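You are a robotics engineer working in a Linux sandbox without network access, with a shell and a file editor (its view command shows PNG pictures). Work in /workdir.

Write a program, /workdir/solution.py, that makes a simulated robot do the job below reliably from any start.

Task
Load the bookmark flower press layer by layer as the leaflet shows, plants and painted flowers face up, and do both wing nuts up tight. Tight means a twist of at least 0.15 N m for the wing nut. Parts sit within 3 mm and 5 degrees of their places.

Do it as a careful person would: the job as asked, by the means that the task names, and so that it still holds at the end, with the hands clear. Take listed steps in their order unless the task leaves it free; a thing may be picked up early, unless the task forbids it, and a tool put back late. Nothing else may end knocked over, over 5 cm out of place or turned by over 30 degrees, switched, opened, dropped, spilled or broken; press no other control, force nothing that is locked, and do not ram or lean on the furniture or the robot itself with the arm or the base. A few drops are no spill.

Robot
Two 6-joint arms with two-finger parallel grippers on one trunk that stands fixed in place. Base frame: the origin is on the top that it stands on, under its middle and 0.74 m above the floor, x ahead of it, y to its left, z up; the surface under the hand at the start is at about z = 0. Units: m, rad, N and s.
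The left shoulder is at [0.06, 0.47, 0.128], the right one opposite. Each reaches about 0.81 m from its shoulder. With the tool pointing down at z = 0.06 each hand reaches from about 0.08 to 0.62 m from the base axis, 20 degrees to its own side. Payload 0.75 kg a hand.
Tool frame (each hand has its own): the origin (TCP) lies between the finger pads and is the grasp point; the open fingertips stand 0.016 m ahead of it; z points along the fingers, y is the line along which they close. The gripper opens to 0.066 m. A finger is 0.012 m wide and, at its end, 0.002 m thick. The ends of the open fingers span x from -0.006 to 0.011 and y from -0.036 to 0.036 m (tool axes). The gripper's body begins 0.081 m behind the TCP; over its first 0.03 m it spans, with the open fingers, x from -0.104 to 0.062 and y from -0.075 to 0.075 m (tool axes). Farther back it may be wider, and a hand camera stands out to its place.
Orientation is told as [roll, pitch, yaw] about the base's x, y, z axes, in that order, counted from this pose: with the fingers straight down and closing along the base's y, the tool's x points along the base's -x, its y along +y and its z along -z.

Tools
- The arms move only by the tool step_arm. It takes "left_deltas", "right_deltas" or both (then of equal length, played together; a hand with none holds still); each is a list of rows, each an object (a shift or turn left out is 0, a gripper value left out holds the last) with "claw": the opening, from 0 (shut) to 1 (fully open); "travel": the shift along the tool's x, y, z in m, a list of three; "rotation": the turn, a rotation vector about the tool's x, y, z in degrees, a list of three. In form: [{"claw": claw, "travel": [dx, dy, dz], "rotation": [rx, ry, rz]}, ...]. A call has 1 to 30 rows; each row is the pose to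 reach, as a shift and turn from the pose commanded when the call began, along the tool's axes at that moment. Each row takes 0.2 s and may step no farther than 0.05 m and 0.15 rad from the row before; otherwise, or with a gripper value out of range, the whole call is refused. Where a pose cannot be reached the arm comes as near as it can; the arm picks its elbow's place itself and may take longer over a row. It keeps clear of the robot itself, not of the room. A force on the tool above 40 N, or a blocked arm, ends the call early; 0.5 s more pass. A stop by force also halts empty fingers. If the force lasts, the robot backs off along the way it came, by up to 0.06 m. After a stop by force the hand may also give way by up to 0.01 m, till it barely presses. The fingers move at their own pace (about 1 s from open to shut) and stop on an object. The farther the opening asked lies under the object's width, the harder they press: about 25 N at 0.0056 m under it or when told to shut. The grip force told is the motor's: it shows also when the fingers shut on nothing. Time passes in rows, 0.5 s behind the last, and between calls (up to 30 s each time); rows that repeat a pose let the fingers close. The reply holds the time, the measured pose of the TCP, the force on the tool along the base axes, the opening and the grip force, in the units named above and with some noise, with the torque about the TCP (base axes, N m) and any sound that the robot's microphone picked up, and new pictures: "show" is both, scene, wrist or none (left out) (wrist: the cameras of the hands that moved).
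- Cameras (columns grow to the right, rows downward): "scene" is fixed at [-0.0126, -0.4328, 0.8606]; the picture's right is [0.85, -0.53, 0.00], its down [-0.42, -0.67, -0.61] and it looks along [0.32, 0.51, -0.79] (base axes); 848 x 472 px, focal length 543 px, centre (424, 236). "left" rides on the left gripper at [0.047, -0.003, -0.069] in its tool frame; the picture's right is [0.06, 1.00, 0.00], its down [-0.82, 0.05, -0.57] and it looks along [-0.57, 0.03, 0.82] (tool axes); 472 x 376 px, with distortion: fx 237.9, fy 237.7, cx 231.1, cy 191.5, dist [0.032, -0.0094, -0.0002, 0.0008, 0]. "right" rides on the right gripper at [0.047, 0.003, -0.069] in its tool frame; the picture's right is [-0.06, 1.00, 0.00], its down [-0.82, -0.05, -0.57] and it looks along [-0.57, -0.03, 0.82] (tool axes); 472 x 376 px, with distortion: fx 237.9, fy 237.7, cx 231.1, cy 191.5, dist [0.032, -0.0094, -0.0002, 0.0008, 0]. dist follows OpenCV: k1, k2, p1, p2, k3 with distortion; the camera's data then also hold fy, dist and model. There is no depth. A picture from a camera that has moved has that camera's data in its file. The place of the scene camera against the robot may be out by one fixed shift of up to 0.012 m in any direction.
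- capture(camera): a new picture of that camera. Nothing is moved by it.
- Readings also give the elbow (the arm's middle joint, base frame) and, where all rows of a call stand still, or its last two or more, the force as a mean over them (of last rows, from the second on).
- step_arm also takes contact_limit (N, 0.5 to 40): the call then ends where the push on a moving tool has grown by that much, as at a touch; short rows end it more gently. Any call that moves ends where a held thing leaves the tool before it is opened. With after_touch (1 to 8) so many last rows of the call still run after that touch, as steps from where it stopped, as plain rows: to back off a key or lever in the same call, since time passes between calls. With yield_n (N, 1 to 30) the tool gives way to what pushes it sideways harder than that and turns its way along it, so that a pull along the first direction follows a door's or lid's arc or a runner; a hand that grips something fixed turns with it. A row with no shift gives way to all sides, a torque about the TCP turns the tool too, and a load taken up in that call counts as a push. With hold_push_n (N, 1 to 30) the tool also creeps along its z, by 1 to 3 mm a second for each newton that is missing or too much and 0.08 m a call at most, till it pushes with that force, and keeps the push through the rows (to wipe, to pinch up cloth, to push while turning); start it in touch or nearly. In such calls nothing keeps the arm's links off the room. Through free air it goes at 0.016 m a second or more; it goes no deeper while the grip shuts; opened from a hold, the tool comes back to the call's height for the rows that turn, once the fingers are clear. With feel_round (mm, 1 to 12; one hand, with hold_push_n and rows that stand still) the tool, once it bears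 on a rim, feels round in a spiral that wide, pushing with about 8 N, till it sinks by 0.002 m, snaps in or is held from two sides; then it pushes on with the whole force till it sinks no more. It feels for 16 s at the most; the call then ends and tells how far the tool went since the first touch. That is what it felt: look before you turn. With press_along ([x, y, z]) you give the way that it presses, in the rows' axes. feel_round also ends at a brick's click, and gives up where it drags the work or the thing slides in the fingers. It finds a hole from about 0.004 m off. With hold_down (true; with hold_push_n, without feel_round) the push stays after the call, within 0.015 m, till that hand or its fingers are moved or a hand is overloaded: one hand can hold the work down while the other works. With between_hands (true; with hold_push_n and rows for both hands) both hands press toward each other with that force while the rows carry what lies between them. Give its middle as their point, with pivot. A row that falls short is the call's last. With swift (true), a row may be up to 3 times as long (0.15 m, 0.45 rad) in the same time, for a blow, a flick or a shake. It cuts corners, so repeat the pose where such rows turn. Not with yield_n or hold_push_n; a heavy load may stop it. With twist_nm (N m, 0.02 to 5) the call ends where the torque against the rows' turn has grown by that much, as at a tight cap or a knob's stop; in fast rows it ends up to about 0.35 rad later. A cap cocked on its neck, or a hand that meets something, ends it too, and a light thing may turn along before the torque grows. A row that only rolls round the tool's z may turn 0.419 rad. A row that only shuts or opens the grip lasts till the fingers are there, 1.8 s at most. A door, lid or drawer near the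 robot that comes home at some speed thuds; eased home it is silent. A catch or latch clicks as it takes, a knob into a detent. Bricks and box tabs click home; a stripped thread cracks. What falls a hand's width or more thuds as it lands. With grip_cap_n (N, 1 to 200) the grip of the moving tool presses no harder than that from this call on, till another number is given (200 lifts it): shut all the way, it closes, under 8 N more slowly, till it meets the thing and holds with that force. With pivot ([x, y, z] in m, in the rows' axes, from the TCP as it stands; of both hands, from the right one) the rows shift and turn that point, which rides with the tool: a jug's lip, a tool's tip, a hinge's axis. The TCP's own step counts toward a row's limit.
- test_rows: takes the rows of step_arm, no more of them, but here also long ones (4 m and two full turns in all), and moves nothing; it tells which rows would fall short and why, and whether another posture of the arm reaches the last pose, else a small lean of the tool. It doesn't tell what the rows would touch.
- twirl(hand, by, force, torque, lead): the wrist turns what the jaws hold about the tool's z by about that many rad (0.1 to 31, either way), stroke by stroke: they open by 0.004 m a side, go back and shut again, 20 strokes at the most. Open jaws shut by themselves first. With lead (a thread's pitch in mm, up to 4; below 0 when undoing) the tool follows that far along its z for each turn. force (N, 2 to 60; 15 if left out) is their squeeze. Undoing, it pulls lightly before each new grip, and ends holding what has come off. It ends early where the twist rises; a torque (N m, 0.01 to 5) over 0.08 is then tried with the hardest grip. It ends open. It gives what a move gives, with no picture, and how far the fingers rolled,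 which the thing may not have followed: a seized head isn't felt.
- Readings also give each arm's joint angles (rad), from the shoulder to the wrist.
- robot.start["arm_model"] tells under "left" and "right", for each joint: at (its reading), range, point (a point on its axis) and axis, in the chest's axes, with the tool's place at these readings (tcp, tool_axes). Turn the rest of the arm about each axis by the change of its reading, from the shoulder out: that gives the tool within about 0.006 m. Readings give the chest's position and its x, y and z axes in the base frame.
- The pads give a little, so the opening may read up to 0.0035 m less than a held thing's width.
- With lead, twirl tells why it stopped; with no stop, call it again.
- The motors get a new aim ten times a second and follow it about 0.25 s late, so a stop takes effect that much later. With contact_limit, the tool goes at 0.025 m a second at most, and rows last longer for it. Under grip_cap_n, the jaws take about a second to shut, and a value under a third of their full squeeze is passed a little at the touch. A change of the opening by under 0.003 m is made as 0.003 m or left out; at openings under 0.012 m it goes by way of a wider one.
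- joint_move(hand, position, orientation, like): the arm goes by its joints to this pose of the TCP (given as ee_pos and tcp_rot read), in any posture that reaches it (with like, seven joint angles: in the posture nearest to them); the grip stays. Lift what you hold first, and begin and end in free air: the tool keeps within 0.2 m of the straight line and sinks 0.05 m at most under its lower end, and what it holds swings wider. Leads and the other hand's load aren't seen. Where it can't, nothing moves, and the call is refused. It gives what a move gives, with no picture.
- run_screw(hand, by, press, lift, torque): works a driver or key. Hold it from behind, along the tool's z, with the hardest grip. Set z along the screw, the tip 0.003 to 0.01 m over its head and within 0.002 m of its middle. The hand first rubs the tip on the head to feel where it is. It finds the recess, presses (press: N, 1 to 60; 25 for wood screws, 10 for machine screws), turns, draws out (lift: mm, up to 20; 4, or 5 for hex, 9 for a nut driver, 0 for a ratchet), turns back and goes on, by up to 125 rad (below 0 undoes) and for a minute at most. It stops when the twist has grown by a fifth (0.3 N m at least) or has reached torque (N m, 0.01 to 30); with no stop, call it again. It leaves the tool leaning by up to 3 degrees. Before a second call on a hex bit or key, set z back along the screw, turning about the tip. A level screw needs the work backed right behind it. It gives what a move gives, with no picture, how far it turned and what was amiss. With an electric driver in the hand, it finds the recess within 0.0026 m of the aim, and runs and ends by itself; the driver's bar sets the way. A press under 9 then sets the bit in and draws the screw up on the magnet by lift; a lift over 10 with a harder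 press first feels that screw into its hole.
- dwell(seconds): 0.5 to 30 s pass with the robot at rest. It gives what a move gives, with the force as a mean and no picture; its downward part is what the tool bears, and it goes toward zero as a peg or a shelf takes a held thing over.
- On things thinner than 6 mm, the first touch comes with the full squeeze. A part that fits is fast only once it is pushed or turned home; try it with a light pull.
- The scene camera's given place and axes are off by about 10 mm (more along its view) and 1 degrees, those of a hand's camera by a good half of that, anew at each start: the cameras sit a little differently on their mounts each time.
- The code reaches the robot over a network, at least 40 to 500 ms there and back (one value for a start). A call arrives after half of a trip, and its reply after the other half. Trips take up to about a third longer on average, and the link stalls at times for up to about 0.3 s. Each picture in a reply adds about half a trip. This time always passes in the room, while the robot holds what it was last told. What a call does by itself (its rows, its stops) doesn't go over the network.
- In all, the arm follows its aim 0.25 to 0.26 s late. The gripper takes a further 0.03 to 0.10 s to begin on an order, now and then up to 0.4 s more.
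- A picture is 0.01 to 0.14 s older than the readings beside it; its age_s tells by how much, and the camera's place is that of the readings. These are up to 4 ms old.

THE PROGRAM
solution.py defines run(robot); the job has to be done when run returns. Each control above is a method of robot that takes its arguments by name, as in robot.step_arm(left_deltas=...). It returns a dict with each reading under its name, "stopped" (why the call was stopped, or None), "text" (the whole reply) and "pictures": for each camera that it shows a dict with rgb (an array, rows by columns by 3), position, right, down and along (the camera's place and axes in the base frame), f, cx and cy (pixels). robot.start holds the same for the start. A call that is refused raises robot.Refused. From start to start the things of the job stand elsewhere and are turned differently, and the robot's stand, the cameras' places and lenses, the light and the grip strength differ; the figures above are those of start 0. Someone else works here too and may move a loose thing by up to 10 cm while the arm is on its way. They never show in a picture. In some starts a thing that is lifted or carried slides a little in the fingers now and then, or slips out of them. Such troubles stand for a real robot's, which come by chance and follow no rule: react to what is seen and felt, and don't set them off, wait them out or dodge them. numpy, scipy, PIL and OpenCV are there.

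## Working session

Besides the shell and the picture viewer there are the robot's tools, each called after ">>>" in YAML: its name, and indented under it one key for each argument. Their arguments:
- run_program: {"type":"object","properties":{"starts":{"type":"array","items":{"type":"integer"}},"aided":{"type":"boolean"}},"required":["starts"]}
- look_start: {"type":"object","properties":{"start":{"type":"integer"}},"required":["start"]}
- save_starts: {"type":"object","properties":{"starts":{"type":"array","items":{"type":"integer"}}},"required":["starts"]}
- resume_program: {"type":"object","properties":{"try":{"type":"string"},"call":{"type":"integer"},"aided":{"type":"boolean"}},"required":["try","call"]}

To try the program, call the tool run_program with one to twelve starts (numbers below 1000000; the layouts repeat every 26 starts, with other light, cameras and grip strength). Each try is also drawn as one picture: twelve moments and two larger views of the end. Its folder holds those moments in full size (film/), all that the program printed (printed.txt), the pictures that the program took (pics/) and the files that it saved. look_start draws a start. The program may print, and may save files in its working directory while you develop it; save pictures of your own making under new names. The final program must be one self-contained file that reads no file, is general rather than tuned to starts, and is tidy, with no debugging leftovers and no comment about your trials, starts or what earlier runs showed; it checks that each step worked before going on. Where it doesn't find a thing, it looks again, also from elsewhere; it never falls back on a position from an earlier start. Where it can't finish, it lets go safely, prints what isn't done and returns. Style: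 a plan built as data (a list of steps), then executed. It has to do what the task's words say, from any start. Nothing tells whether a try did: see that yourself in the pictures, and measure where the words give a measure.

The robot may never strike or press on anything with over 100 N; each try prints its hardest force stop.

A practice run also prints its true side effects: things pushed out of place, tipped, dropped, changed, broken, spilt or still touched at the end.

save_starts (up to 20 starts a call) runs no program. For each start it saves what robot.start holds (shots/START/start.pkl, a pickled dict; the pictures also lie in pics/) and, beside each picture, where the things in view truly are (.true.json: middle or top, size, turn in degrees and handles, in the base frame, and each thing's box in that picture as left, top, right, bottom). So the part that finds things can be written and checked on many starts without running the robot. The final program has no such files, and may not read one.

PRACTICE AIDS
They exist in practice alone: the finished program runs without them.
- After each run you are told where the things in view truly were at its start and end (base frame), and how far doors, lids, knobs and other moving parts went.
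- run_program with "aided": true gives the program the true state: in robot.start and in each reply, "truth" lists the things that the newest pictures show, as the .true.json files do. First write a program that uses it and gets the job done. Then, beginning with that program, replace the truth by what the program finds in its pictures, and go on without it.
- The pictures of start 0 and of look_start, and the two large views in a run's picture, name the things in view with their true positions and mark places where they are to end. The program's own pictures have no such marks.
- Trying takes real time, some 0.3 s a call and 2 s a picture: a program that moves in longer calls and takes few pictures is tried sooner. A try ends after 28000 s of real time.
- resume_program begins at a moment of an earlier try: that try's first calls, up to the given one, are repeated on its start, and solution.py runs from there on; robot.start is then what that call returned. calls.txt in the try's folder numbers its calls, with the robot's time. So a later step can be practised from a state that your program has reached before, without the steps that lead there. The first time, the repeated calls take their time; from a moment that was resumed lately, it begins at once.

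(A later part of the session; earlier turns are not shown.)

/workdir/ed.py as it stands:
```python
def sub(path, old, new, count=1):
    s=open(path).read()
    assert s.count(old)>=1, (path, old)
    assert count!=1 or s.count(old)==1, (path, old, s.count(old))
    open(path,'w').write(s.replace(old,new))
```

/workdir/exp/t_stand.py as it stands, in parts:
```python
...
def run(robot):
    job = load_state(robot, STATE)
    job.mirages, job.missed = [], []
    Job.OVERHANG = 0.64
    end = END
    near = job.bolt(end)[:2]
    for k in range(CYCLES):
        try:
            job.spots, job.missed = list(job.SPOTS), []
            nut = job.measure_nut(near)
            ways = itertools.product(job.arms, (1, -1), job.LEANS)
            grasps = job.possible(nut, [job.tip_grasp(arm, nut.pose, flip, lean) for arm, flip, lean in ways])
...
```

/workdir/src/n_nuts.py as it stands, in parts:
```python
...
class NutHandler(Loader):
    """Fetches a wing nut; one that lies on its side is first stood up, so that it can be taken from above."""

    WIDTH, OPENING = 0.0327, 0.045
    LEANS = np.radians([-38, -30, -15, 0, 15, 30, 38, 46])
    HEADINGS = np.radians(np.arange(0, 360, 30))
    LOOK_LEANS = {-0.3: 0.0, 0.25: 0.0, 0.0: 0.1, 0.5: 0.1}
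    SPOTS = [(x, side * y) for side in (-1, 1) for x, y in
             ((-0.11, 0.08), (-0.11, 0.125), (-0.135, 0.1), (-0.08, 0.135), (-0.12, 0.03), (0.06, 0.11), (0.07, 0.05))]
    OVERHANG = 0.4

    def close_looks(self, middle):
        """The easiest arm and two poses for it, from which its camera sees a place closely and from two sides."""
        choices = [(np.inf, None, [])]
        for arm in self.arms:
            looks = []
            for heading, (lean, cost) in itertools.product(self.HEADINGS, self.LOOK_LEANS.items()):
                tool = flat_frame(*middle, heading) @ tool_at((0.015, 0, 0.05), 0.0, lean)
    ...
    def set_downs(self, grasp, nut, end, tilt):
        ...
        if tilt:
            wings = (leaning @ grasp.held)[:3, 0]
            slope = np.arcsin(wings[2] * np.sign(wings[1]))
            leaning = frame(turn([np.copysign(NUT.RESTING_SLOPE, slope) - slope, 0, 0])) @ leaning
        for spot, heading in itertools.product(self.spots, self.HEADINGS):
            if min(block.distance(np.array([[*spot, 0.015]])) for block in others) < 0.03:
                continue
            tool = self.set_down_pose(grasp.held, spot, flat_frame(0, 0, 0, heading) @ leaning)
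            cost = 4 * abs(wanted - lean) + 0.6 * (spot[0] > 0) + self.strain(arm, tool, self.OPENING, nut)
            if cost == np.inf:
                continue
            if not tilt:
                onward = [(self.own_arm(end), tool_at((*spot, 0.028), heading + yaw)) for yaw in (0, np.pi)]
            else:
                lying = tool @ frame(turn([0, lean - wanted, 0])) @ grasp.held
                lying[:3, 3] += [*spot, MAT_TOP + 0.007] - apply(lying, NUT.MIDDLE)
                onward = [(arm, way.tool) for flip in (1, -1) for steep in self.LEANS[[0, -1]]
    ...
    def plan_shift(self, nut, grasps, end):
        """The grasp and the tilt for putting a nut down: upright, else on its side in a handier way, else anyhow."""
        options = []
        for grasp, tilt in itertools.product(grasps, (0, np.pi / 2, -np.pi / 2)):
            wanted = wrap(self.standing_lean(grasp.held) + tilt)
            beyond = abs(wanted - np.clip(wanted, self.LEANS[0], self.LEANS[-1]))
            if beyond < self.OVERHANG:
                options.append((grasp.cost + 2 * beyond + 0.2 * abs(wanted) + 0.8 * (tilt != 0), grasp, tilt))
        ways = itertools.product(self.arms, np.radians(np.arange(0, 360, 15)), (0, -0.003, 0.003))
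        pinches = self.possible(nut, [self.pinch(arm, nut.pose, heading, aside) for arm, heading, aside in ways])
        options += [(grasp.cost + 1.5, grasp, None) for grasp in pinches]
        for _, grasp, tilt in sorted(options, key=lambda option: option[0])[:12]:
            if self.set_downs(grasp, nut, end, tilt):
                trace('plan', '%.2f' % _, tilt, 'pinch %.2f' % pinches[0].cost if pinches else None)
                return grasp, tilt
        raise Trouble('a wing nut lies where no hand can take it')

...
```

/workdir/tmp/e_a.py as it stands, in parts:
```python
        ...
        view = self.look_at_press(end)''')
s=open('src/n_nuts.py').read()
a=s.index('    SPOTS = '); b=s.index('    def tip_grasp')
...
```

```bash
cd /workdir; python downstat.py 028; grep " nut \|plan\|set down\|TROUBLE\|no direct" runs/028_start117/trace.txt | grep -v noted | cut -c1-150 | head -70
```

```text
side from 0.0 tilt 90  -> -0.5 : 1
side from 1.0 tilt 80  -> -0.5 : 1
side from 1.0 tilt 85  -> -0.5 : 8
up from -0.5 tilt 35  -> 1.0 : 10
c234 t378 nut [-109.1 -118.1   14.1] axis [0.3 1.  0. ] wings [ 0.9 -0.2 -0.3] 0.78
c234 t378 no direct way 12 12
c234 t378 plan 0.95 -1.5707963267948966 pinch 0.00
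c235 t406 take nut right lean 0 moved [ 0.   0.1 -0.1 -4.6  2.4  5. ] grip [ 3. -0. 11.] 0.14999999999999988
c241 t415 set down (-0.11, -0.125) axis [ 0.  1. -0.] wings [ 1.  -0.  -0.3] -1.5707963267948966 0.025350533168741054
c248 t436 nut [-112.3 -128.9   16.5] axis [ 0.059  0.878 -0.474] wings [-1.   0.1  0. ] 0.87
c248 t436 plan 1.55 0
c249 t443 take nut right lean 38 moved [-0.2 -0.2  0.1  1.  -5.  -6.3] grip [-0.6 -0.  14.3] 0.07500000000000007
c254 t452 TROUBLE the right arm stopped: stopped in row 6 (right hand): the held thing left the tool; the commanded pose is now the measured one
c261 t467 nut [-110.8 -131.4   14.2] axis [-0.  1.  0.] wings [ 1.   0.  -0.3] 0.84
c261 t467 no direct way 19 19
c261 t467 plan 0.52 0 pinch 0.01
c262 t496 take nut right lean 38 moved [  0.1  -0.3  -0.1 -11.7   3.6  -0.1] grip [ 1.3 -0.  11.8] 0.14999999999999988
c266 t504 set down (-0.08, -0.135) axis [0.  0.1 1. ] wings [ 1.   0.3 -0. ] 0 0.38053988987909676
c267 t509 TROUBLE the right arm stopped: stopped in row 8 (right hand): the held thing left the tool; the commanded pose is now the measured one
c274 t524 nut [-112.1 -114.4   16.9] axis [-0.269  0.841 -0.469] wings [-1.  -0.3  0. ] 0.82
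c274 t524 plan 1.47 0
c275 t532 take nut right lean 38 moved [-0.1 -0.1 -0.  -5.3 -0.8  0.7] grip [-0.2  0.  13.8] 0.0
c283 t543 set down (-0.11, -0.125) axis [-0.283  0.485  0.827] wings [-0.863 -0.505  0.001] 0 2.4079501637392804
c292 t570 nut [-107.3 -131.7    8.1] axis [-0.  0.  1.] wings [ 0.858  0.513 -0.001] 0.85
c292 t570 plan 0.36 -1.5707963267948966
c293 t579 take nut right lean -46 moved [-0.1  0.3  0.   9.8  3.3  1. ] grip [ 3. -0. 10.] 0.0
c302 t591 set down (-0.11, -0.08) axis [-0.525  0.843  0.117] wings [0.829 0.475 0.296] -1.5707963267948966 0.5117658998408436
c309 t614 nut [-108.7  -79.4   17. ] axis [-0.535  0.701 -0.471] wings [-0.799 -0.601  0.012] 0.81
c309 t614 plan 1.47 0
c310 t623 take nut right lean 38 moved [-0.1 -0.1 -0.1 -4.  -2.1 -0.3] grip [-0.2  0.  13.8] 0.0
c316 t632 set down (-0.11, -0.125) axis [-0.29   0.487  0.824] wings [-0.864 -0.503 -0.006] 0 2.423266634972491
c324 t658 nut [-106.5 -131.2    8.1] axis [-0. -0.  1.] wings [0.879 0.477 0.004] 0.85
c324 t658 plan 0.36 -1.5707963267948966
c325 t665 take nut right lean -46 moved [-0.1  0.1  0.1  8.2  8.1 -0.3] grip [ 3.  0. 10.] 0.0
c329 t672 set down (-0.11, -0.08) axis [-0.531  0.838  0.123] wings [0.826 0.48  0.296] -1.5707963267948966 0.5390697363337702
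c336 t696 nut [-108.5  -79.6   16.9] axis [-0.53   0.708 -0.467] wings [-0.804 -0.594  0.012] 0.83
c336 t696 plan 1.46 0
c337 t704 take nut right lean 38 moved [-0.1 -0.  -0.  -5.2 -5.3 -2.3] grip [-0.2  0.  13.8] 0.0
c342 t712 set down (-0.11, -0.125) axis [-0.282  0.484  0.828] wings [-0.864 -0.503 -0.   ] 0 2.389397559395259
c350 t737 nut [-107.8 -131.8    8.1] axis [-0.  0.  1.] wings [-0.867 -0.498 -0.002] 0.82
c350 t737 plan 0.36 -1.5707963267948966
c351 t745 take nut right lean -46 moved [-0.2  0.3  0.   6.7  7.4 -1.8] grip [ 3.  0. 10.] 0.0
c356 t753 set down (-0.11, -0.08) axis [-0.524  0.844  0.115] wings [-0.829 -0.475 -0.296] -1.5707963267948966 0.500858809452091
c363 t777 nut [-108.4  -80.1   17. ] axis [-0.536  0.7   -0.472] wings [-0.797 -0.603  0.011] 0.84
c363 t777 plan 1.47 0
c364 t786 take nut right lean 38 moved [-0.1 -0.1 -0.1 -5.3 -2.3 -1.2] grip [-0.2  0.  13.9] 0.0
c369 t794 set down (-0.11, -0.125) axis [-0.284  0.479  0.83 ] wings [-0.864 -0.504 -0.005] 0 2.375676628830873
c380 t822 nut [-106.6 -130.6    8.1] axis [-0.  0.  1.] wings [-0.887 -0.462 -0.008] 0.90
c380 t822 plan 0.35 -1.5707963267948966
c381 t831 take nut right lean -46 moved [-0.3  0.3  0.   6.3 12.8 -4. ] grip [ 3. -0. 10.] 0.0
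c387 t840 set down (-0.11, -0.08) axis [-0.538  0.834  0.123] wings [-0.822 -0.487 -0.296] -1.5707963267948966 0.5463301147995911
c394 t864 nut [-107.5  -80.4   17.2] axis [-0.537  0.696 -0.477] wings [-0.797 -0.604  0.015] 0.79
c394 t864 plan 1.48 0
c395 t872 take nut right lean 38 moved [-0.1 -0.  -0.1 -1.6 -1.  -1. ] grip [-0.2 -0.  13.8] 0.0
c400 t880 set down (-0.11, -0.125) axis [-0.285  0.492  0.823] wings [-0.862 -0.507  0.004] 0 2.4316112678558994
c408 t906 nut [-106.8 -131.3    8.1] axis [ 0. -0.  1.] wings [ 1.   0.3 -0. ] 0.95
c408 t906 plan 0.35 -1.5707963267948966
c410 t917 take nut right lean -46 moved [-0.1 -0.2  0.3 -8.8 -0.7 -0.8] grip [ 3.  0. 10.] 0.0
c415 t925 set down (-0.11, -0.125) axis [ 0.535 -0.836  0.12 ] wings [ 0.823  0.484 -0.296] -1.5707963267948966 0.5156799405701904
c422 t952 nut [-113.6 -126.3   17.7] axis [ 0.504 -0.72  -0.478] wings [-0.813 -0.582  0.02 ] 0.77
c422 t952 plan 1.49 0
c423 t962 take nut right lean 38 moved [ 0.  -0.1 -0.2 -2.1 -1.6  3.1] grip [ 0.3 -0.  13.2] 0.0
c431 t973 set down (-0.11, -0.08) axis [ 0.292 -0.506  0.812] wings [-0.873 -0.488  0.01 ] 0 2.5040150869953006
c439 t1000 nut [-113.8  -73.3    7.9] axis [ 0. -0.  1.] wings [-0.863 -0.506  0.   ] 0.86
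c439 t1000 plan 0.36 -1.5707963267948966
c440 t1011 take nut right lean -46 moved [ 0.1 -0.3  0.3 -3.2 -5.1 -3.6] grip [ 3.  0. 10.] 0.0
c445 t1018 set down (-0.11, -0.125) axis [ 0.468 -0.875  0.124] wings [-0.824 -0.483 -0.296] -1.5707963267948966 0.5340341547101006
c453 t1047 nut [-108.2 -123.7   17.8] axis [ 0.423 -0.772 -0.474] wings [ 0.871  0.491 -0.023] 0.76
c453 t1047 plan 1.48 0
c454 t1057 take nut right lean 38 moved [ 0.  -0.1 -0.2  3.1 -3.   2.3] grip [ 0.3  0.  13.2] 0.0
c459 t1065 set down (-0.11, -0.08) axis [ 0.264 -0.482  0.836] wings [0.874 0.485 0.004] 0 2.3259626813861654
c466 t1090 nut [-112.9  -74.6    8. ] axis [-0. -0.  1.] wings [0.867 0.499 0.007] 0.87
c466 t1090 plan 0.36 -1.5707963267948966
c467 t1101 take nut right lean -46 moved [ 0.1 -0.4  0.2 -6.5  2.2  0.8] grip [ 3.  0. 10.] 0.0
```

```bash
cd /workdir && python - <<'E'
from ed import sub
sub('src/n_nuts.py','OVERHANG = 0.4','OVERHANG = 0.64')
sub('src/n_nuts.py','grasp.cost + 2 * beyond + 0.2 * abs(wanted) + 0.8 * (tilt != 0)','grasp.cost + 0.8 * beyond + 0.2 * abs(wanted) + 0.9 * (tilt != 0)')
sub('src/n_nuts.py','(grasp.cost + 1.5, grasp, None)','(grasp.cost + 1.6, grasp, None)')
sub('src/n_nuts.py','cost = 4 * abs(wanted - lean) + 0.6 * (spot[0] > 0) + self.strain','cost = 0.6 * (spot[0] > 0) + self.strain')
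E
python final.py tmp/check.py; ./build.sh
```

```text
never used lay
never used fasten
undefined set() 2578 lines
```

>>> run_program:
  starts: [130,131,132,133,134,135,136,139,143,144,149,152]

```text
start 130: the program ran to its end; ended at 1781 s after 456 calls; force stops 0; side effects: none; picture: runs/029_start130/film.png
truly, at the start (base frame, m): corrugated card middle [0.275, 0.29, 0.019], turned -90.0 degrees; pansy sheet middle [0.37, -0.22, 0.019], turned -90.0 degrees; pink blotter middle [0.465, 0.29, 0.019], turned -90.0 degrees; corrugated card middle [0.465, -0.22, 0.019], turned -90.0 degrees; fern sheet middle [0.37, 0.29, 0.019], turned -90.0 degrees; pink blotter middle [0.275, -0.22, 0.019], turned -90.0 degrees; painted top board middle [0.47, 0.035, 0.014], turned -90.0 degrees; washer middle [0.26, 0.06, 0.018], turned -90.0 degrees; washer middle [0.26, 0.01, 0.018], turned -90.0 degrees; wing nut middle [0.28, 0.118, 0.015], turned -43.0 degrees; wing nut middle [0.139, -0.1, 0.007], turned -124.0 degrees; press base middle [0.36, 0.035, 0.038], turned -90.0 degrees; blue project board middle [0.375, 0.035, 0.009], turned -90.0 degrees; leaflet middle [0.635, 0.035, 0.133], turned -90.0 degrees
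truly, at the end (base frame, m): corrugated card middle [0.361, 0.034, 0.037], turned -90.0 degrees; pansy sheet middle [0.361, 0.035, 0.029], turned -90.0 degrees; corrugated card middle [0.36, 0.034, 0.025], turned -90.0 degrees; pink blotter middle [0.359, 0.035, 0.033], turned -90.0 degrees; painted top board middle [0.359, 0.034, 0.052], turned -90.0 degrees; washer middle [0.26, 0.06, 0.018], turned -90.0 degrees; washer middle [0.26, 0.01, 0.018], turned -90.0 degrees; wing nut middle [0.282, 0.117, 0.015], turned -43.0 degrees; wing nut middle [0.139, -0.1, 0.007], turned -124.0 degrees; pink t-shirt middle [0.311, -0.507, 0.032], its own corners (two of the hem, then the upper outer ends) [[0.21, -0.534, 0.002], [0.298, -0.548, 0.001], [0.384, -0.579, 0.003], [0.273, -0.413, 0.001]], the middle of its top edge [0.407, -0.473, 0.009], 23% lying open; coloured pencil middle [0.631, 0.511, 0.09], turned -160.0 degrees; coloured pencil middle [0.663, 0.497, 0.084], turned -70.0 degrees; coloured pencil middle [0.647, 0.541, 0.073], turned 110.0 degrees; press base middle [0.36, 0.035, 0.038], turned -90.0 degrees; pencil pot middle [0.655, 0.52, 0.05], turned -90.0 degrees; blue project board middle [0.375, 0.035, 0.009], turned -90.0 degrees
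Trouble with the pansy sheet: the right arm stopped: stopped in row 7 (right hand): the held thing left the tool; the commanded pose is now the measured one.
Trouble with the card: the card does not lie in its place.
Trouble with the top board: the top board does not lie in its place.
Trouble with the top board: no press is to be seen.
Trouble with the top board: no press is to be seen.
Trouble with the top board: no press is to be seen.
Trouble with the top board: no press is to be seen.
Trouble with the top board: no press is to be seen.
Trouble with the top board: no press is to be seen.
Trouble with the top board: no press is to be seen.
Trouble with the top board: no press is to be seen.
Trouble with the top board: no press is to be seen.
Stopped: the top board did not go into its place. Not done:
- lay the top board on both bolts
- lay the washer on the right bolt
- lay the washer on the left bolt
- fasten the wing nut on the right bolt
- fasten the wing nut on the left bolt

start 131: the program ran to its end; ended at 1063 s after 485 calls; force stops 0; side effects: none; picture: runs/029_start131/film.png
truly, at the start (base frame, m): corrugated card middle [0.275, 0.24, 0.019], turned -90.0 degrees; pansy sheet middle [0.37, -0.27, 0.019], turned -90.0 degrees; pink blotter middle [0.465, 0.24, 0.019], turned -90.0 degrees; corrugated card middle [0.465, -0.27, 0.019], turned -90.0 degrees; fern sheet middle [0.37, 0.24, 0.019], turned -90.0 degrees; pink blotter middle [0.275, -0.27, 0.019], turned -90.0 degrees; painted top board middle [0.47, -0.015, 0.014], turned -90.0 degrees; washer middle [0.26, 0.01, 0.018], turned -90.0 degrees; washer middle [0.26, -0.04, 0.018], turned -90.0 degrees; wing nut middle [0.207, 0.109, 0.009], turned -148.0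 degrees; wing nut middle [0.215, -0.049, 0.015], turned -152.0 degrees; press base middle [0.36, -0.015, 0.038], turned -90.0 degrees; blue project board middle [0.375, -0.015, 0.009], turned -90.0 degrees; coloured pencil middle [0.631, 0.461, 0.09], turned -160.0 degrees; coloured pencil middle [0.663, 0.447, 0.084], turned -70.0 degrees; leaflet middle [0.635, -0.015, 0.133], turned -90.0 degrees
truly, at the end (base frame, m): corrugated card middle [0.359, -0.012, 0.025], turned -90.0 degrees; pansy sheet middle [0.359, -0.013, 0.029], turned -90.0 degrees; corrugated card middle [0.36, -0.013, 0.037], turned -90.0 degrees; fern sheet middle [0.359, -0.013, 0.041], turned -90.0 degrees; pink blotter middle [0.36, -0.013, 0.033], turned -90.0 degrees; painted top board middle [0.358, -0.014, 0.053], turned -90.0 degrees; washer middle [0.359, 0.07, 0.059], turned -136.0 degrees; washer middle [0.359, -0.096, 0.059], turned -43.0 degrees; wing nut middle [0.358, 0.07, 0.069], turned 165.0 degrees; wing nut middle [0.359, -0.096, 0.069], turned 152.0 degrees; pink t-shirt middle [0.311, -0.557, 0.032], its own corners (two of the hem, then the upper outer ends) [[0.21, -0.584, 0.002], [0.298, -0.598, 0.001], [0.384, -0.629, 0.003], [0.273, -0.463, 0.001]], the middle of its top edge [0.407, -0.523, 0.009], 23% lying open; coloured pencil middle [0.631, 0.461, 0.09], turned -160.0 degrees; coloured pencil middle [0.663, 0.447, 0.084], turned -70.0 degrees; coloured pencil middle [0.647, 0.491, 0.073], turned 110.0 degrees; press base middle [0.359, -0.013, 0.038], turned -90.0 degrees; pencil pot middle [0.655, 0.47, 0.05], turned -90.0 degrees
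The right wing nut is tight with 0.46 N m.
The left wing nut is tight with 0.46 N m.
The press is loaded and both wing nuts are tight.

start 132: the program ran to its end; ended at 1085 s after 491 calls; force stops 0; side effects: none; picture: runs/029_start132/film.png
truly, at the start (base frame, m): corrugated card middle [0.275, 0.24, 0.019], turned -90.0 degrees; pansy sheet middle [0.37, -0.27, 0.019], turned -90.0 degrees; pink blotter middle [0.465, 0.24, 0.019], turned -90.0 degrees; corrugated card middle [0.465, -0.27, 0.019], turned -90.0 degrees; fern sheet middle [0.37, 0.24, 0.019], turned -90.0 degrees; pink blotter middle [0.275, -0.27, 0.019], turned -90.0 degrees; painted top board middle [0.441, -0.06, 0.014], turned 94.0 degrees; washer middle [0.26, 0.01, 0.018], turned -90.0 degrees; washer middle [0.26, -0.04, 0.018], turned -90.0 degrees; wing nut middle [0.232, 0.047, 0.015], turned -11.0 degrees; wing nut middle [0.21, -0.062, 0.007], turned 136.0 degrees; press base middle [0.36, -0.015, 0.038], turned -90.0 degrees; blue project board middle [0.375, -0.015, 0.009], turned -90.0 degrees; leaflet middle [0.635, -0.015, 0.133], turned -90.0 degrees
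truly, at the end (base frame, m): corrugated card middle [0.366, -0.016, 0.025], turned -92.0 degrees; pansy sheet middle [0.366, -0.016, 0.029], turned -92.0 degrees; corrugated card middle [0.366, -0.016, 0.037], turned -92.0 degrees; fern sheet middle [0.367, -0.017, 0.041], turned -92.0 degrees; pink blotter middle [0.367, -0.016, 0.033], turned -92.0 degrees; painted top board middle [0.367, -0.017, 0.053], turned 89.0 degrees; washer middle [0.369, 0.067, 0.059], turned -137.0 degrees; wing nut middle [0.364, -0.099, 0.069], turned -28.0 degrees; wing nut middle [0.369, 0.067, 0.069], turned -165.0 degrees; pink t-shirt middle [0.311, -0.557, 0.032], its own corners (two of the hem, then the upper outer ends) [[0.21, -0.584, 0.002], [0.298, -0.598, 0.001], [0.384, -0.629, 0.003], [0.273, -0.463, 0.001]], the middle of its top edge [0.407, -0.523, 0.009], 23% lying open; coloured pencil middle [0.631, 0.461, 0.09], turned -160.0 degrees; coloured pencil middle [0.663, 0.447, 0.084], turned -70.0 degrees; press base middle [0.367, -0.016, 0.038], turned -92.0 degrees; pencil pot middle [0.655, 0.47, 0.05], turned -90.0 degrees; blue project board middle [0.375, -0.015, 0.009], turned -90.0 degrees; coloured pencil middle [0.677, 0.478, 0.078], turned 20.0 degrees
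The right wing nut is tight with 0.43 N m.
The left wing nut is tight with 0.47 N m.
The press is loaded and both wing nuts are tight.

start 133: the program ran to its end; ended at 1039 s after 512 calls; force stops 0; side effects: none; picture: runs/029_start133/film.png
truly, at the start (base frame, m): corrugated card middle [0.275, 0.24, 0.019], turned -90.0 degrees; pansy sheet middle [0.37, -0.27, 0.019], turned -90.0 degrees; pink blotter middle [0.465, 0.24, 0.019], turned -90.0 degrees; corrugated card middle [0.465, -0.27, 0.019], turned -90.0 degrees; fern sheet middle [0.37, 0.24, 0.019], turned -90.0 degrees; pink blotter middle [0.275, -0.27, 0.019], turned -90.0 degrees; painted top board middle [0.47, -0.015, 0.014], turned -90.0 degrees; washer middle [0.26, 0.01, 0.018], turned -90.0 degrees; washer middle [0.26, -0.04, 0.018], turned -90.0 degrees; wing nut middle [0.221, 0.057, 0.013], turned 99.0 degrees; wing nut middle [0.222, -0.113, 0.015], turned -17.0 degrees; press base middle [0.36, -0.015, 0.038], turned -90.0 degrees; blue project board middle [0.375, -0.015, 0.009], turned -90.0 degrees; leaflet middle [0.635, -0.015, 0.133], turned -90.0 degrees
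truly, at the end (base frame, m): corrugated card middle [0.369, -0.01, 0.025], turned -89.0 degrees; pansy sheet middle [0.37, -0.01, 0.029], turned -90.0 degrees; pink blotter middle [0.369, -0.011, 0.045], turned -89.0 degrees; corrugated card middle [0.37, -0.01, 0.037], turned -90.0 degrees; fern sheet middle [0.37, -0.01, 0.041], turned -90.0 degrees; pink blotter middle [0.37, -0.011, 0.033], turned -89.0 degrees; painted top board middle [0.369, -0.01, 0.053], turned -90.0 degrees; washer middle [0.369, 0.072, 0.059], turned -129.0 degrees; wing nut middle [0.368, 0.073, 0.069], turned 26.0 degrees; wing nut middle [0.37, -0.093, 0.069], turned -34.0 degrees; pink t-shirt middle [0.311, -0.557, 0.032], its own corners (two of the hem, then the upper outer ends) [[0.21, -0.584, 0.002], [0.298, -0.598, 0.001], [0.384, -0.629, 0.003], [0.273, -0.463, 0.001]], the middle of its top edge [0.407, -0.523, 0.009], 23% lying open; coloured pencil middle [0.631, 0.461, 0.09], turned -160.0 degrees; coloured pencil middle [0.663, 0.447, 0.084], turned -70.0 degrees; coloured pencil middle [0.647, 0.491, 0.073], turned 110.0 degrees; press base middle [0.369, -0.01, 0.038], turned -90.0 degrees; pencil pot middle [0.655, 0.47, 0.05], turned -90.0 degrees
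Trouble with the card: the right arm stopped: stopped in row 6 (right hand): the held thing left the tool; the commanded pose is now the measured one.
The right wing nut is tight with 0.48 N m.
The left wing nut is tight with 0.47 N m.
The press is loaded and both wing nuts are tight.

start 134: the program ran to its end; ended at 1260 s after 606 calls; force stops 0; side effects: none; picture: runs/029_start134/film.png
truly, at the start (base frame, m): corrugated card middle [0.275, 0.24, 0.019], turned -90.0 degrees; pansy sheet middle [0.37, -0.27, 0.019], turned -90.0 degrees; pink blotter middle [0.465, 0.24, 0.019], turned -90.0 degrees; corrugated card middle [0.465, -0.27, 0.019], turned -90.0 degrees; fern sheet middle [0.37, 0.24, 0.019], turned -90.0 degrees; pink blotter middle [0.275, -0.27, 0.019], turned -90.0 degrees; painted top board middle [0.47, -0.015, 0.014], turned -90.0 degrees; washer middle [0.26, 0.01, 0.018], turned -90.0 degrees; washer middle [0.26, -0.04, 0.018], turned -90.0 degrees; wing nut middle [0.2, 0.102, 0.007], turned -43.0 degrees; wing nut middle [0.212, -0.144, 0.007], turned 116.0 degrees; press base middle [0.36, -0.015, 0.038], turned -90.0 degrees; blue project board middle [0.375, -0.015, 0.009], turned -90.0 degrees; leaflet middle [0.637, -0.012, 0.133], turned -90.0 degrees; coloured pencil middle [0.663, 0.447, 0.084], turned -70.0 degrees; pencil pot middle [0.655, 0.47, 0.05], turned -90.0 degrees
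truly, at the end (base frame, m): corrugated card middle [0.359, -0.013, 0.025], turned -90.0 degrees; pansy sheet middle [0.358, -0.014, 0.029], turned -90.0 degrees; pink blotter middle [0.359, -0.014, 0.045], turned -90.0 degrees; corrugated card middle [0.359, -0.014, 0.037], turned -90.0 degrees; fern sheet middle [0.358, -0.014, 0.041], turned -90.0 degrees; pink blotter middle [0.358, -0.014, 0.033], turned -90.0 degrees; painted top board middle [0.359, -0.013, 0.053], turned -90.0 degrees; washer middle [0.359, 0.069, 0.059], turned -152.0 degrees; washer middle [0.358, -0.097, 0.059], turned -47.0 degrees; wing nut middle [0.359, 0.069, 0.069], turned 160.0 degrees; wing nut middle [0.357, -0.097, 0.069], turned 161.0 degrees; pink t-shirt middle [0.311, -0.557, 0.032], its own corners (two of the hem, then the upper outer ends) [[0.21, -0.584, 0.002], [0.298, -0.598, 0.001], [0.384, -0.629, 0.003], [0.273, -0.463, 0.001]], the middle of its top edge [0.407, -0.523, 0.009], 23% lying open; coloured pencil middle [0.663, 0.447, 0.084], turned -70.0 degrees; press base middle [0.358, -0.014, 0.038], turned -91.0 degrees; pencil pot middle [0.655, 0.47, 0.05], turned -90.0 degrees; blue project board middle [0.375, -0.015, 0.009], turned -90.0 degrees
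The right wing nut is tight with 0.45 N m.
Trouble with the wing nut: the right arm stopped: stopped in row 9 (right hand): the held thing left the tool; the commanded pose is now the measured one.
The left wing nut is tight with 0.41 N m.
The press is loaded and both wing nuts are tight.

start 135: the program ran to its end; ended at 1164 s after 482 calls; force stops 0; side effects: none; picture: runs/029_start135/film.png
truly, at the start (base frame, m): corrugated card middle [0.275, 0.24, 0.019], turned -90.0 degrees; pansy sheet middle [0.37, -0.27, 0.019], turned -90.0 degrees; pink blotter middle [0.465, 0.24, 0.019], turned -90.0 degrees; corrugated card middle [0.465, -0.27, 0.019], turned -90.0 degrees; fern sheet middle [0.37, 0.24, 0.019], turned -90.0 degrees; pink blotter middle [0.275, -0.27, 0.019], turned -90.0 degrees; painted top board middle [0.461, -0.003, 0.014], turned -73.0 degrees; washer middle [0.26, 0.01, 0.018], turned -90.0 degrees; washer middle [0.26, -0.04, 0.018], turned -90.0 degrees; wing nut middle [0.222, 0.06, 0.015], turned -39.0 degrees; wing nut middle [0.237, -0.148, 0.015], turned -8.0 degrees; press base middle [0.36, -0.015, 0.038], turned -90.0 degrees; blue project board middle [0.375, -0.015, 0.009], turned -90.0 degrees; leaflet middle [0.635, -0.015, 0.133], turned -90.0 degrees; pencil pot middle [0.655, 0.47, 0.05], turned -90.0 degrees
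truly, at the end (base frame, m): corrugated card middle [0.36, -0.01, 0.025], turned -90.0 degrees; pansy sheet middle [0.359, -0.01, 0.029], turned -90.0 degrees; corrugated card middle [0.359, -0.01, 0.037], turned -90.0 degrees; fern sheet middle [0.36, -0.011, 0.041], turned -90.0 degrees; pink blotter middle [0.36, -0.009, 0.033], turned -90.0 degrees; painted top board middle [0.361, -0.009, 0.053], turned -90.0 degrees; washer middle [0.361, 0.074, 0.059], turned -135.0 degrees; washer middle [0.36, -0.093, 0.059], turned -49.0 degrees; wing nut middle [0.361, 0.073, 0.069], turned 176.0 degrees; wing nut middle [0.36, -0.093, 0.069], turned 152.0 degrees; pink t-shirt middle [0.311, -0.557, 0.032], its own corners (two of the hem, then the upper outer ends) [[0.209, -0.584, 0.002], [0.298, -0.599, 0.001], [0.384, -0.629, 0.003], [0.273, -0.464, 0.001]], the middle of its top edge [0.407, -0.523, 0.009], 23% lying open; coloured pencil middle [0.631, 0.461, 0.09], turned -160.0 degrees; coloured pencil middle [0.663, 0.447, 0.084], turned -70.0 degrees; coloured pencil middle [0.648, 0.49, 0.073], turned 110.0 degrees; press base middle [0.36, -0.01, 0.038], turned -90.0 degrees; pencil pot middle [0.655, 0.47, 0.05], turned -90.0 degrees
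The right wing nut is tight with 0.63 N m.
The left wing nut is tight with 0.45 N m.
The press is loaded and both wing nuts are tight.

start 136: the program ran to its end; ended at 999 s after 502 calls; force stops 0; side effects: none; picture: runs/029_start136/film.png
truly, at the start (base frame, m): corrugated card middle [0.275, 0.24, 0.019], turned -90.0 degrees; pansy sheet middle [0.37, -0.27, 0.019], turned -90.0 degrees; pink blotter middle [0.465, 0.24, 0.019], turned -90.0 degrees; corrugated card middle [0.465, -0.27, 0.019], turned -90.0 degrees; fern sheet middle [0.37, 0.24, 0.019], turned -90.0 degrees; pink blotter middle [0.275, -0.27, 0.019], turned -90.0 degrees; painted top board middle [0.47, -0.015, 0.014], turned -90.0 degrees; washer middle [0.26, 0.01, 0.018], turned -90.0 degrees; washer middle [0.26, -0.04, 0.018], turned -90.0 degrees; wing nut middle [0.225, 0.086, 0.015], turned 177.0 degrees; wing nut middle [0.165, -0.134, 0.007], turned 46.0 degrees; press base middle [0.36, -0.015, 0.038], turned -90.0 degrees; blue project board middle [0.375, -0.015, 0.009], turned -90.0 degrees; leaflet middle [0.635, -0.015, 0.133], turned -90.0 degrees; coloured pencil middle [0.631, 0.461, 0.09], turned -160.0 degrees; coloured pencil middle [0.663, 0.447, 0.084], turned -70.0 degrees
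truly, at the end (base frame, m): corrugated card middle [0.36, -0.013, 0.025], turned -92.0 degrees; pansy sheet middle [0.361, -0.013, 0.029], turned -92.0 degrees; corrugated card middle [0.36, -0.014, 0.037], turned -91.0 degrees; fern sheet middle [0.36, -0.014, 0.041], turned -91.0 degrees; pink blotter middle [0.361, -0.013, 0.033], turned -91.0 degrees; painted top board middle [0.361, -0.014, 0.053], turned -91.0 degrees; washer middle [0.362, 0.069, 0.059], turned -137.0 degrees; washer middle [0.359, -0.096, 0.059], turned -48.0 degrees; wing nut middle [0.358, -0.096, 0.069], turned 142.0 degrees; wing nut middle [0.363, 0.07, 0.069], turned -7.0 degrees; pink t-shirt middle [0.311, -0.557, 0.032], its own corners (two of the hem, then the upper outer ends) [[0.209, -0.584, 0.002], [0.298, -0.599, 0.001], [0.384, -0.629, 0.003], [0.273, -0.464, 0.001]], the middle of its top edge [0.407, -0.523, 0.009], 23% lying open; coloured pencil middle [0.631, 0.461, 0.09], turned -160.0 degrees; coloured pencil middle [0.663, 0.447, 0.084], turned -70.0 degrees; coloured pencil middle [0.648, 0.49, 0.073], turned 110.0 degrees; press base middle [0.36, -0.013, 0.038], turned -92.0 degrees; pencil pot middle [0.655, 0.47, 0.05], turned -90.0 degrees
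The right wing nut is tight with 0.44 N m.
Trouble with the wing nut: the right arm stopped: stopped in row 3 (right hand): the held thing left the tool; the commanded pose is now the measured one.
The left wing nut is tight with 0.51 N m.
The press is loaded and both wing nuts are tight.

start 139: the program ran to its end; ended at 1014 s after 458 calls; force stops 0; side effects: none; picture: runs/029_start139/film.png
truly, at the start (base frame, m): corrugated card middle [0.275, 0.24, 0.019], turned -90.0 degrees; pansy sheet middle [0.37, -0.27, 0.019], turned -90.0 degrees; pink blotter middle [0.465, 0.24, 0.019], turned -90.0 degrees; corrugated card middle [0.465, -0.27, 0.019], turned -90.0 degrees; fern sheet middle [0.37, 0.24, 0.019], turned -90.0 degrees; pink blotter middle [0.275, -0.27, 0.019], turned -90.0 degrees; painted top board middle [0.47, -0.015, 0.014], turned -90.0 degrees; washer middle [0.26, 0.01, 0.018], turned -90.0 degrees; washer middle [0.26, -0.04, 0.018], turned -90.0 degrees; wing nut middle [0.203, 0.048, 0.009], turned 80.0 degrees; wing nut middle [0.141, -0.143, 0.007], turned 48.0 degrees; press base middle [0.36, -0.015, 0.038], turned -90.0 degrees; blue project board middle [0.375, -0.015, 0.009], turned -90.0 degrees; leaflet middle [0.635, -0.015, 0.133], turned -90.0 degrees; coloured pencil middle [0.631, 0.461, 0.09], turned -160.0 degrees; coloured pencil middle [0.663, 0.447, 0.084], turned -70.0 degrees
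truly, at the end (base frame, m): corrugated card middle [0.366, -0.013, 0.025], turned -90.0 degrees; pansy sheet middle [0.368, -0.015, 0.029], turned -90.0 degrees; corrugated card middle [0.368, -0.014, 0.037], turned -90.0 degrees; fern sheet middle [0.367, -0.016, 0.041], turned -90.0 degrees; pink blotter middle [0.367, -0.014, 0.033], turned -90.0 degrees; painted top board middle [0.368, -0.015, 0.053], turned -90.0 degrees; washer middle [0.368, 0.069, 0.059], turned -117.0 degrees; washer middle [0.367, -0.097, 0.059], turned -45.0 degrees; wing nut middle [0.367, -0.097, 0.069], turned 141.0 degrees; wing nut middle [0.367, 0.069, 0.069], turned -168.0 degrees; pink t-shirt middle [0.311, -0.557, 0.032], its own corners (two of the hem, then the upper outer ends) [[0.209, -0.584, 0.002], [0.298, -0.599, 0.001], [0.384, -0.629, 0.003], [0.273, -0.464, 0.001]], the middle of its top edge [0.407, -0.523, 0.009], 23% lying open; coloured pencil middle [0.631, 0.461, 0.09], turned -160.0 degrees; coloured pencil middle [0.663, 0.447, 0.084], turned -70.0 degrees; press base middle [0.367, -0.014, 0.038], turned -90.0 degrees; pencil pot middle [0.655, 0.47, 0.05], turned -90.0 degrees; blue project board middle [0.375, -0.015, 0.009], turned -90.0 degrees
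The right wing nut is tight with 0.52 N m.
The left wing nut is tight with 0.44 N m.
The press is loaded and both wing nuts are tight.

start 143: the program ran to its end; ended at 1283 s after 550 calls; force stops 0; side effects: none; picture: runs/029_start143/film.png
truly, at the start (base frame, m): corrugated card middle [0.275, 0.24, 0.019], turned -90.0 degrees; pansy sheet middle [0.37, -0.27, 0.019], turned -90.0 degrees; pink blotter middle [0.465, 0.24, 0.019], turned -90.0 degrees; corrugated card middle [0.465, -0.27, 0.019], turned -90.0 degrees; fern sheet middle [0.37, 0.24, 0.019], turned -90.0 degrees; pink blotter middle [0.275, -0.27, 0.019], turned -90.0 degrees; painted top board middle [0.467, -0.056, 0.014], turned 98.0 degrees; washer middle [0.26, 0.01, 0.018], turned -90.0 degrees; washer middle [0.26, -0.04, 0.018], turned -90.0 degrees; wing nut middle [0.275, 0.11, 0.015], turned 17.0 degrees; wing nut middle [0.266, -0.125, 0.015], turned 165.0 degrees; press base middle [0.36, -0.015, 0.038], turned -90.0 degrees; blue project board middle [0.375, -0.015, 0.009], turned -90.0 degrees; leaflet middle [0.635, -0.015, 0.133], turned -90.0 degrees
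truly, at the end (base frame, m): corrugated card middle [0.367, -0.012, 0.025], turned -92.0 degrees; pansy sheet middle [0.368, -0.012, 0.029], turned -92.0 degrees; corrugated card middle [0.368, -0.01, 0.037], turned -92.0 degrees; fern sheet middle [0.368, -0.011, 0.041], turned -92.0 degrees; pink blotter middle [0.367, -0.012, 0.033], turned -92.0 degrees; painted top board middle [0.368, -0.011, 0.053], turned 88.0 degrees; washer middle [0.37, 0.071, 0.059], turned -138.0 degrees; washer middle [0.365, -0.094, 0.059], turned -47.0 degrees; wing nut middle [0.364, -0.094, 0.069], turned -71.0 degrees; wing nut middle [0.37, 0.072, 0.069], turned 127.0 degrees; pink t-shirt middle [0.311, -0.557, 0.032], its own corners (two of the hem, then the upper outer ends) [[0.21, -0.584, 0.002], [0.298, -0.598, 0.001], [0.384, -0.629, 0.003], [0.273, -0.463, 0.001]], the middle of its top edge [0.407, -0.523, 0.009], 23% lying open; coloured pencil middle [0.631, 0.461, 0.09], turned -160.0 degrees; coloured pencil middle [0.663, 0.447, 0.084], turned -70.0 degrees; coloured pencil middle [0.647, 0.491, 0.073], turned 110.0 degrees; press base middle [0.367, -0.011, 0.038], turned -92.0 degrees; pencil pot middle [0.655, 0.47, 0.05], turned -90.0 degrees
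Trouble with the wing nut: the wing nut does not stand on its bolt.
The right wing nut is tight with 0.46 N m.
The left wing nut is tight with 0.60 N m.
The press is loaded and both wing nuts are tight.

start 144: the program ran to its end; ended at 1376 s after 569 calls; force stops 0; side effects: none; picture: runs/029_start144/film.png
truly, at the start (base frame, m): corrugated card middle [0.275, 0.34, 0.019], turned -90.0 degrees; pansy sheet middle [0.37, -0.17, 0.019], turned -90.0 degrees; pink blotter middle [0.465, 0.34, 0.019], turned -90.0 degrees; corrugated card middle [0.465, -0.17, 0.019], turned -90.0 degrees; fern sheet middle [0.37, 0.34, 0.019], turned -90.0 degrees; pink blotter middle [0.275, -0.17, 0.019], turned -90.0 degrees; painted top board middle [0.47, 0.085, 0.014], turned -90.0 degrees; washer middle [0.26, 0.11, 0.018], turned -90.0 degrees; washer middle [0.26, 0.06, 0.018], turned -90.0 degrees; wing nut middle [0.217, 0.101, 0.015], turned -177.0 degrees; wing nut middle [0.229, -0.044, 0.015], turned -118.0 degrees; press base middle [0.36, 0.085, 0.038], turned -90.0 degrees; blue project board middle [0.375, 0.085, 0.009], turned -90.0 degrees; coloured pencil middle [0.631, 0.561, 0.09], turned -160.0 degrees; coloured pencil middle [0.663, 0.547, 0.084], turned -70.0 degrees; leaflet middle [0.635, 0.085, 0.133], turned -90.0 degrees
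truly, at the end (base frame, m): corrugated card middle [0.361, 0.083, 0.025], turned -91.0 degrees; pansy sheet middle [0.36, 0.083, 0.029], turned -91.0 degrees; pink blotter middle [0.36, 0.083, 0.033], turned -91.0 degrees; corrugated card middle [0.36, 0.083, 0.037], turned -91.0 degrees; fern sheet middle [0.361, 0.083, 0.041], turned -91.0 degrees; painted top board middle [0.361, 0.084, 0.053], turned -91.0 degrees; washer middle [0.362, 0.168, 0.059], turned -81.0 degrees; washer middle [0.359, 0.002, 0.059], turned -60.0 degrees; wing nut middle [0.362, 0.167, 0.069], turned 139.0 degrees; wing nut middle [0.359, 0.001, 0.069], turned 95.0 degrees; pink t-shirt middle [0.311, -0.457, 0.032], its own corners (two of the hem, then the upper outer ends) [[0.209, -0.484, 0.002], [0.298, -0.499, 0.001], [0.384, -0.529, 0.003], [0.273, -0.364, 0.001]], the middle of its top edge [0.407, -0.423, 0.009], 23% lying open; coloured pencil middle [0.631, 0.561, 0.09], turned -160.0 degrees; coloured pencil middle [0.663, 0.547, 0.084], turned -70.0 degrees; coloured pencil middle [0.648, 0.59, 0.073], turned 110.0 degrees; press base middle [0.36, 0.084, 0.038], turned -91.0 degrees; pencil pot middle [0.655, 0.57, 0.05], turned -90.0 degrees
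Trouble with the top board: the left arm stopped: stopped in row 5 (left hand): the held thing left the tool; the commanded pose is now the measured one.
Trouble with the wing nut: the fingers do not get down round the part.
The right wing nut is tight with 0.53 N m.
Trouble with the wing nut: the fingers do not get down round the part.
Trouble with the wing nut: the fingers do not get down round the part.
The left wing nut is tight with 0.42 N m.
The press is loaded and both wing nuts are tight.

start 149: the program ran to its end; ended at 998 s after 495 calls; force stops 0; side effects: none; picture: runs/029_start149/film.png
truly, at the start (base frame, m): corrugated card middle [0.275, 0.34, 0.019], turned -90.0 degrees; pansy sheet middle [0.37, -0.17, 0.019], turned -90.0 degrees; pink blotter middle [0.465, 0.34, 0.019], turned -90.0 degrees; corrugated card middle [0.465, -0.17, 0.019], turned -90.0 degrees; fern sheet middle [0.37, 0.34, 0.019], turned -90.0 degrees; pink blotter middle [0.275, -0.17, 0.019], turned -90.0 degrees; painted top board middle [0.47, 0.085, 0.014], turned -90.0 degrees; washer middle [0.26, 0.11, 0.018], turned -90.0 degrees; washer middle [0.26, 0.06, 0.018], turned -90.0 degrees; wing nut middle [0.236, 0.214, 0.015], turned -54.0 degrees; wing nut middle [0.077, 0.07, 0.007], turned 103.0 degrees; pink t-shirt middle [0.311, -0.457, 0.032], its own corners (two of the hem, then the upper outer ends) [[0.209, -0.484, 0.002], [0.298, -0.499, 0.001], [0.384, -0.529, 0.003], [0.273, -0.364, 0.001]], the middle of its top edge [0.407, -0.423, 0.009], 23% lying open; press base middle [0.36, 0.085, 0.038], turned -90.0 degrees; blue project board middle [0.375, 0.085, 0.009], turned -90.0 degrees; coloured pencil middle [0.631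, 0.561, 0.09], turned -160.0 degrees; leaflet middle [0.635, 0.085, 0.133], turned -90.0 degrees
truly, at the end (base frame, m): corrugated card middle [0.359, 0.082, 0.025], turned -91.0 degrees; pansy sheet middle [0.36, 0.082, 0.029], turned -90.0 degrees; pink blotter middle [0.359, 0.082, 0.033], turned -90.0 degrees; corrugated card middle [0.359, 0.082, 0.037], turned -91.0 degrees; fern sheet middle [0.36, 0.082, 0.041], turned -91.0 degrees; painted top board middle [0.36, 0.084, 0.053], turned -91.0 degrees; washer middle [0.361, 0.166, 0.059], turned -136.0 degrees; wing nut middle [0.359, 0.0, 0.069], turned -73.0 degrees; wing nut middle [0.36, 0.166, 0.069], turned -98.0 degrees; pink t-shirt middle [0.311, -0.457, 0.032], its own corners (two of the hem, then the upper outer ends) [[0.209, -0.484, 0.002], [0.298, -0.499, 0.001], [0.384, -0.529, 0.003], [0.273, -0.364, 0.001]], the middle of its top edge [0.407, -0.423, 0.009], 23% lying open; coloured pencil middle [0.631, 0.561, 0.09], turned -160.0 degrees; coloured pencil middle [0.663, 0.547, 0.084], turned -70.0 degrees; press base middle [0.36, 0.083, 0.038], turned -90.0 degrees; pencil pot middle [0.655, 0.57, 0.05], turned -90.0 degrees; blue project board middle [0.375, 0.085, 0.009], turned -90.0 degrees; coloured pencil middle [0.677, 0.578, 0.078], turned 20.0 degrees
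The right wing nut is tight with 0.80 N m.
The left wing nut is tight with 0.37 N m.
The press is loaded and both wing nuts are tight.

start 152: the program ran to its end; ended at 1055 s after 488 calls; force stops 0; side effects: none; picture: runs/029_start152/film.png
truly, at the start (base frame, m): corrugated card middle [0.275, 0.34, 0.019], turned -90.0 degrees; pansy sheet middle [0.37, -0.17, 0.019], turned -90.0 degrees; pink blotter middle [0.465, 0.34, 0.019], turned -90.0 degrees; corrugated card middle [0.465, -0.17, 0.019], turned -90.0 degrees; fern sheet middle [0.37, 0.34, 0.019], turned -90.0 degrees; pink blotter middle [0.275, -0.17, 0.019], turned -90.0 degrees; painted top board middle [0.479, 0.126, 0.014], turned 82.0 degrees; washer middle [0.26, 0.11, 0.018], turned -90.0 degrees; washer middle [0.26, 0.06, 0.018], turned -90.0 degrees; wing nut middle [0.273, 0.162, 0.015], turned 149.0 degrees; wing nut middle [0.26, -0.039, 0.015], turned 165.0 degrees; pink t-shirt middle [0.311, -0.457, 0.032], its own corners (two of the hem, then the upper outer ends) [[0.209, -0.484, 0.002], [0.298, -0.499, 0.001], [0.384, -0.529, 0.003], [0.273, -0.364, 0.001]], the middle of its top edge [0.407, -0.423, 0.009], 23% lying open; coloured pencil middle [0.631, 0.561, 0.09], turned -160.0 degrees; coloured pencil middle [0.663, 0.547, 0.084], turned -70.0 degrees; coloured pencil middle [0.648, 0.59, 0.073], turned 110.0 degrees; coloured pencil middle [0.677, 0.578, 0.078], turned 20.0 degrees
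truly, at the end (base frame, m): corrugated card middle [0.372, 0.088, 0.025], turned -84.0 degrees; pansy sheet middle [0.372, 0.087, 0.029], turned -85.0 degrees; pink blotter middle [0.371, 0.087, 0.033], turned -85.0 degrees; corrugated card middle [0.372, 0.087, 0.037], turned -85.0 degrees; fern sheet middle [0.372, 0.087, 0.041], turned -85.0 degrees; painted top board middle [0.372, 0.086, 0.053], turned 95.0 degrees; washer middle [0.364, 0.17, 0.059], turned -139.0 degrees; washer middle [0.379, 0.005, 0.059], turned -42.0 degrees; wing nut middle [0.364, 0.17, 0.069], turned 148.0 degrees; wing nut middle [0.379, 0.005, 0.069], turned 107.0 degrees; pink t-shirt middle [0.311, -0.457, 0.032], its own corners (two of the hem, then the upper outer ends) [[0.209, -0.484, 0.002], [0.298, -0.499, 0.001], [0.384, -0.529, 0.003], [0.273, -0.364, 0.001]], the middle of its top edge [0.407, -0.423, 0.009], 23% lying open; coloured pencil middle [0.631, 0.561, 0.09], turned -160.0 degrees; coloured pencil middle [0.663, 0.547, 0.084], turned -70.0 degrees; press base middle [0.372, 0.087, 0.038], turned -85.0 degrees; pencil pot middle [0.655, 0.57, 0.05], turned -90.0 degrees; blue project board middle [0.375, 0.085, 0.009], turned -90.0 degrees
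The right wing nut is tight with 0.43 N m.
The left wing nut is tight with 0.49 N m.
The press is loaded and both wing nuts are tight.
```

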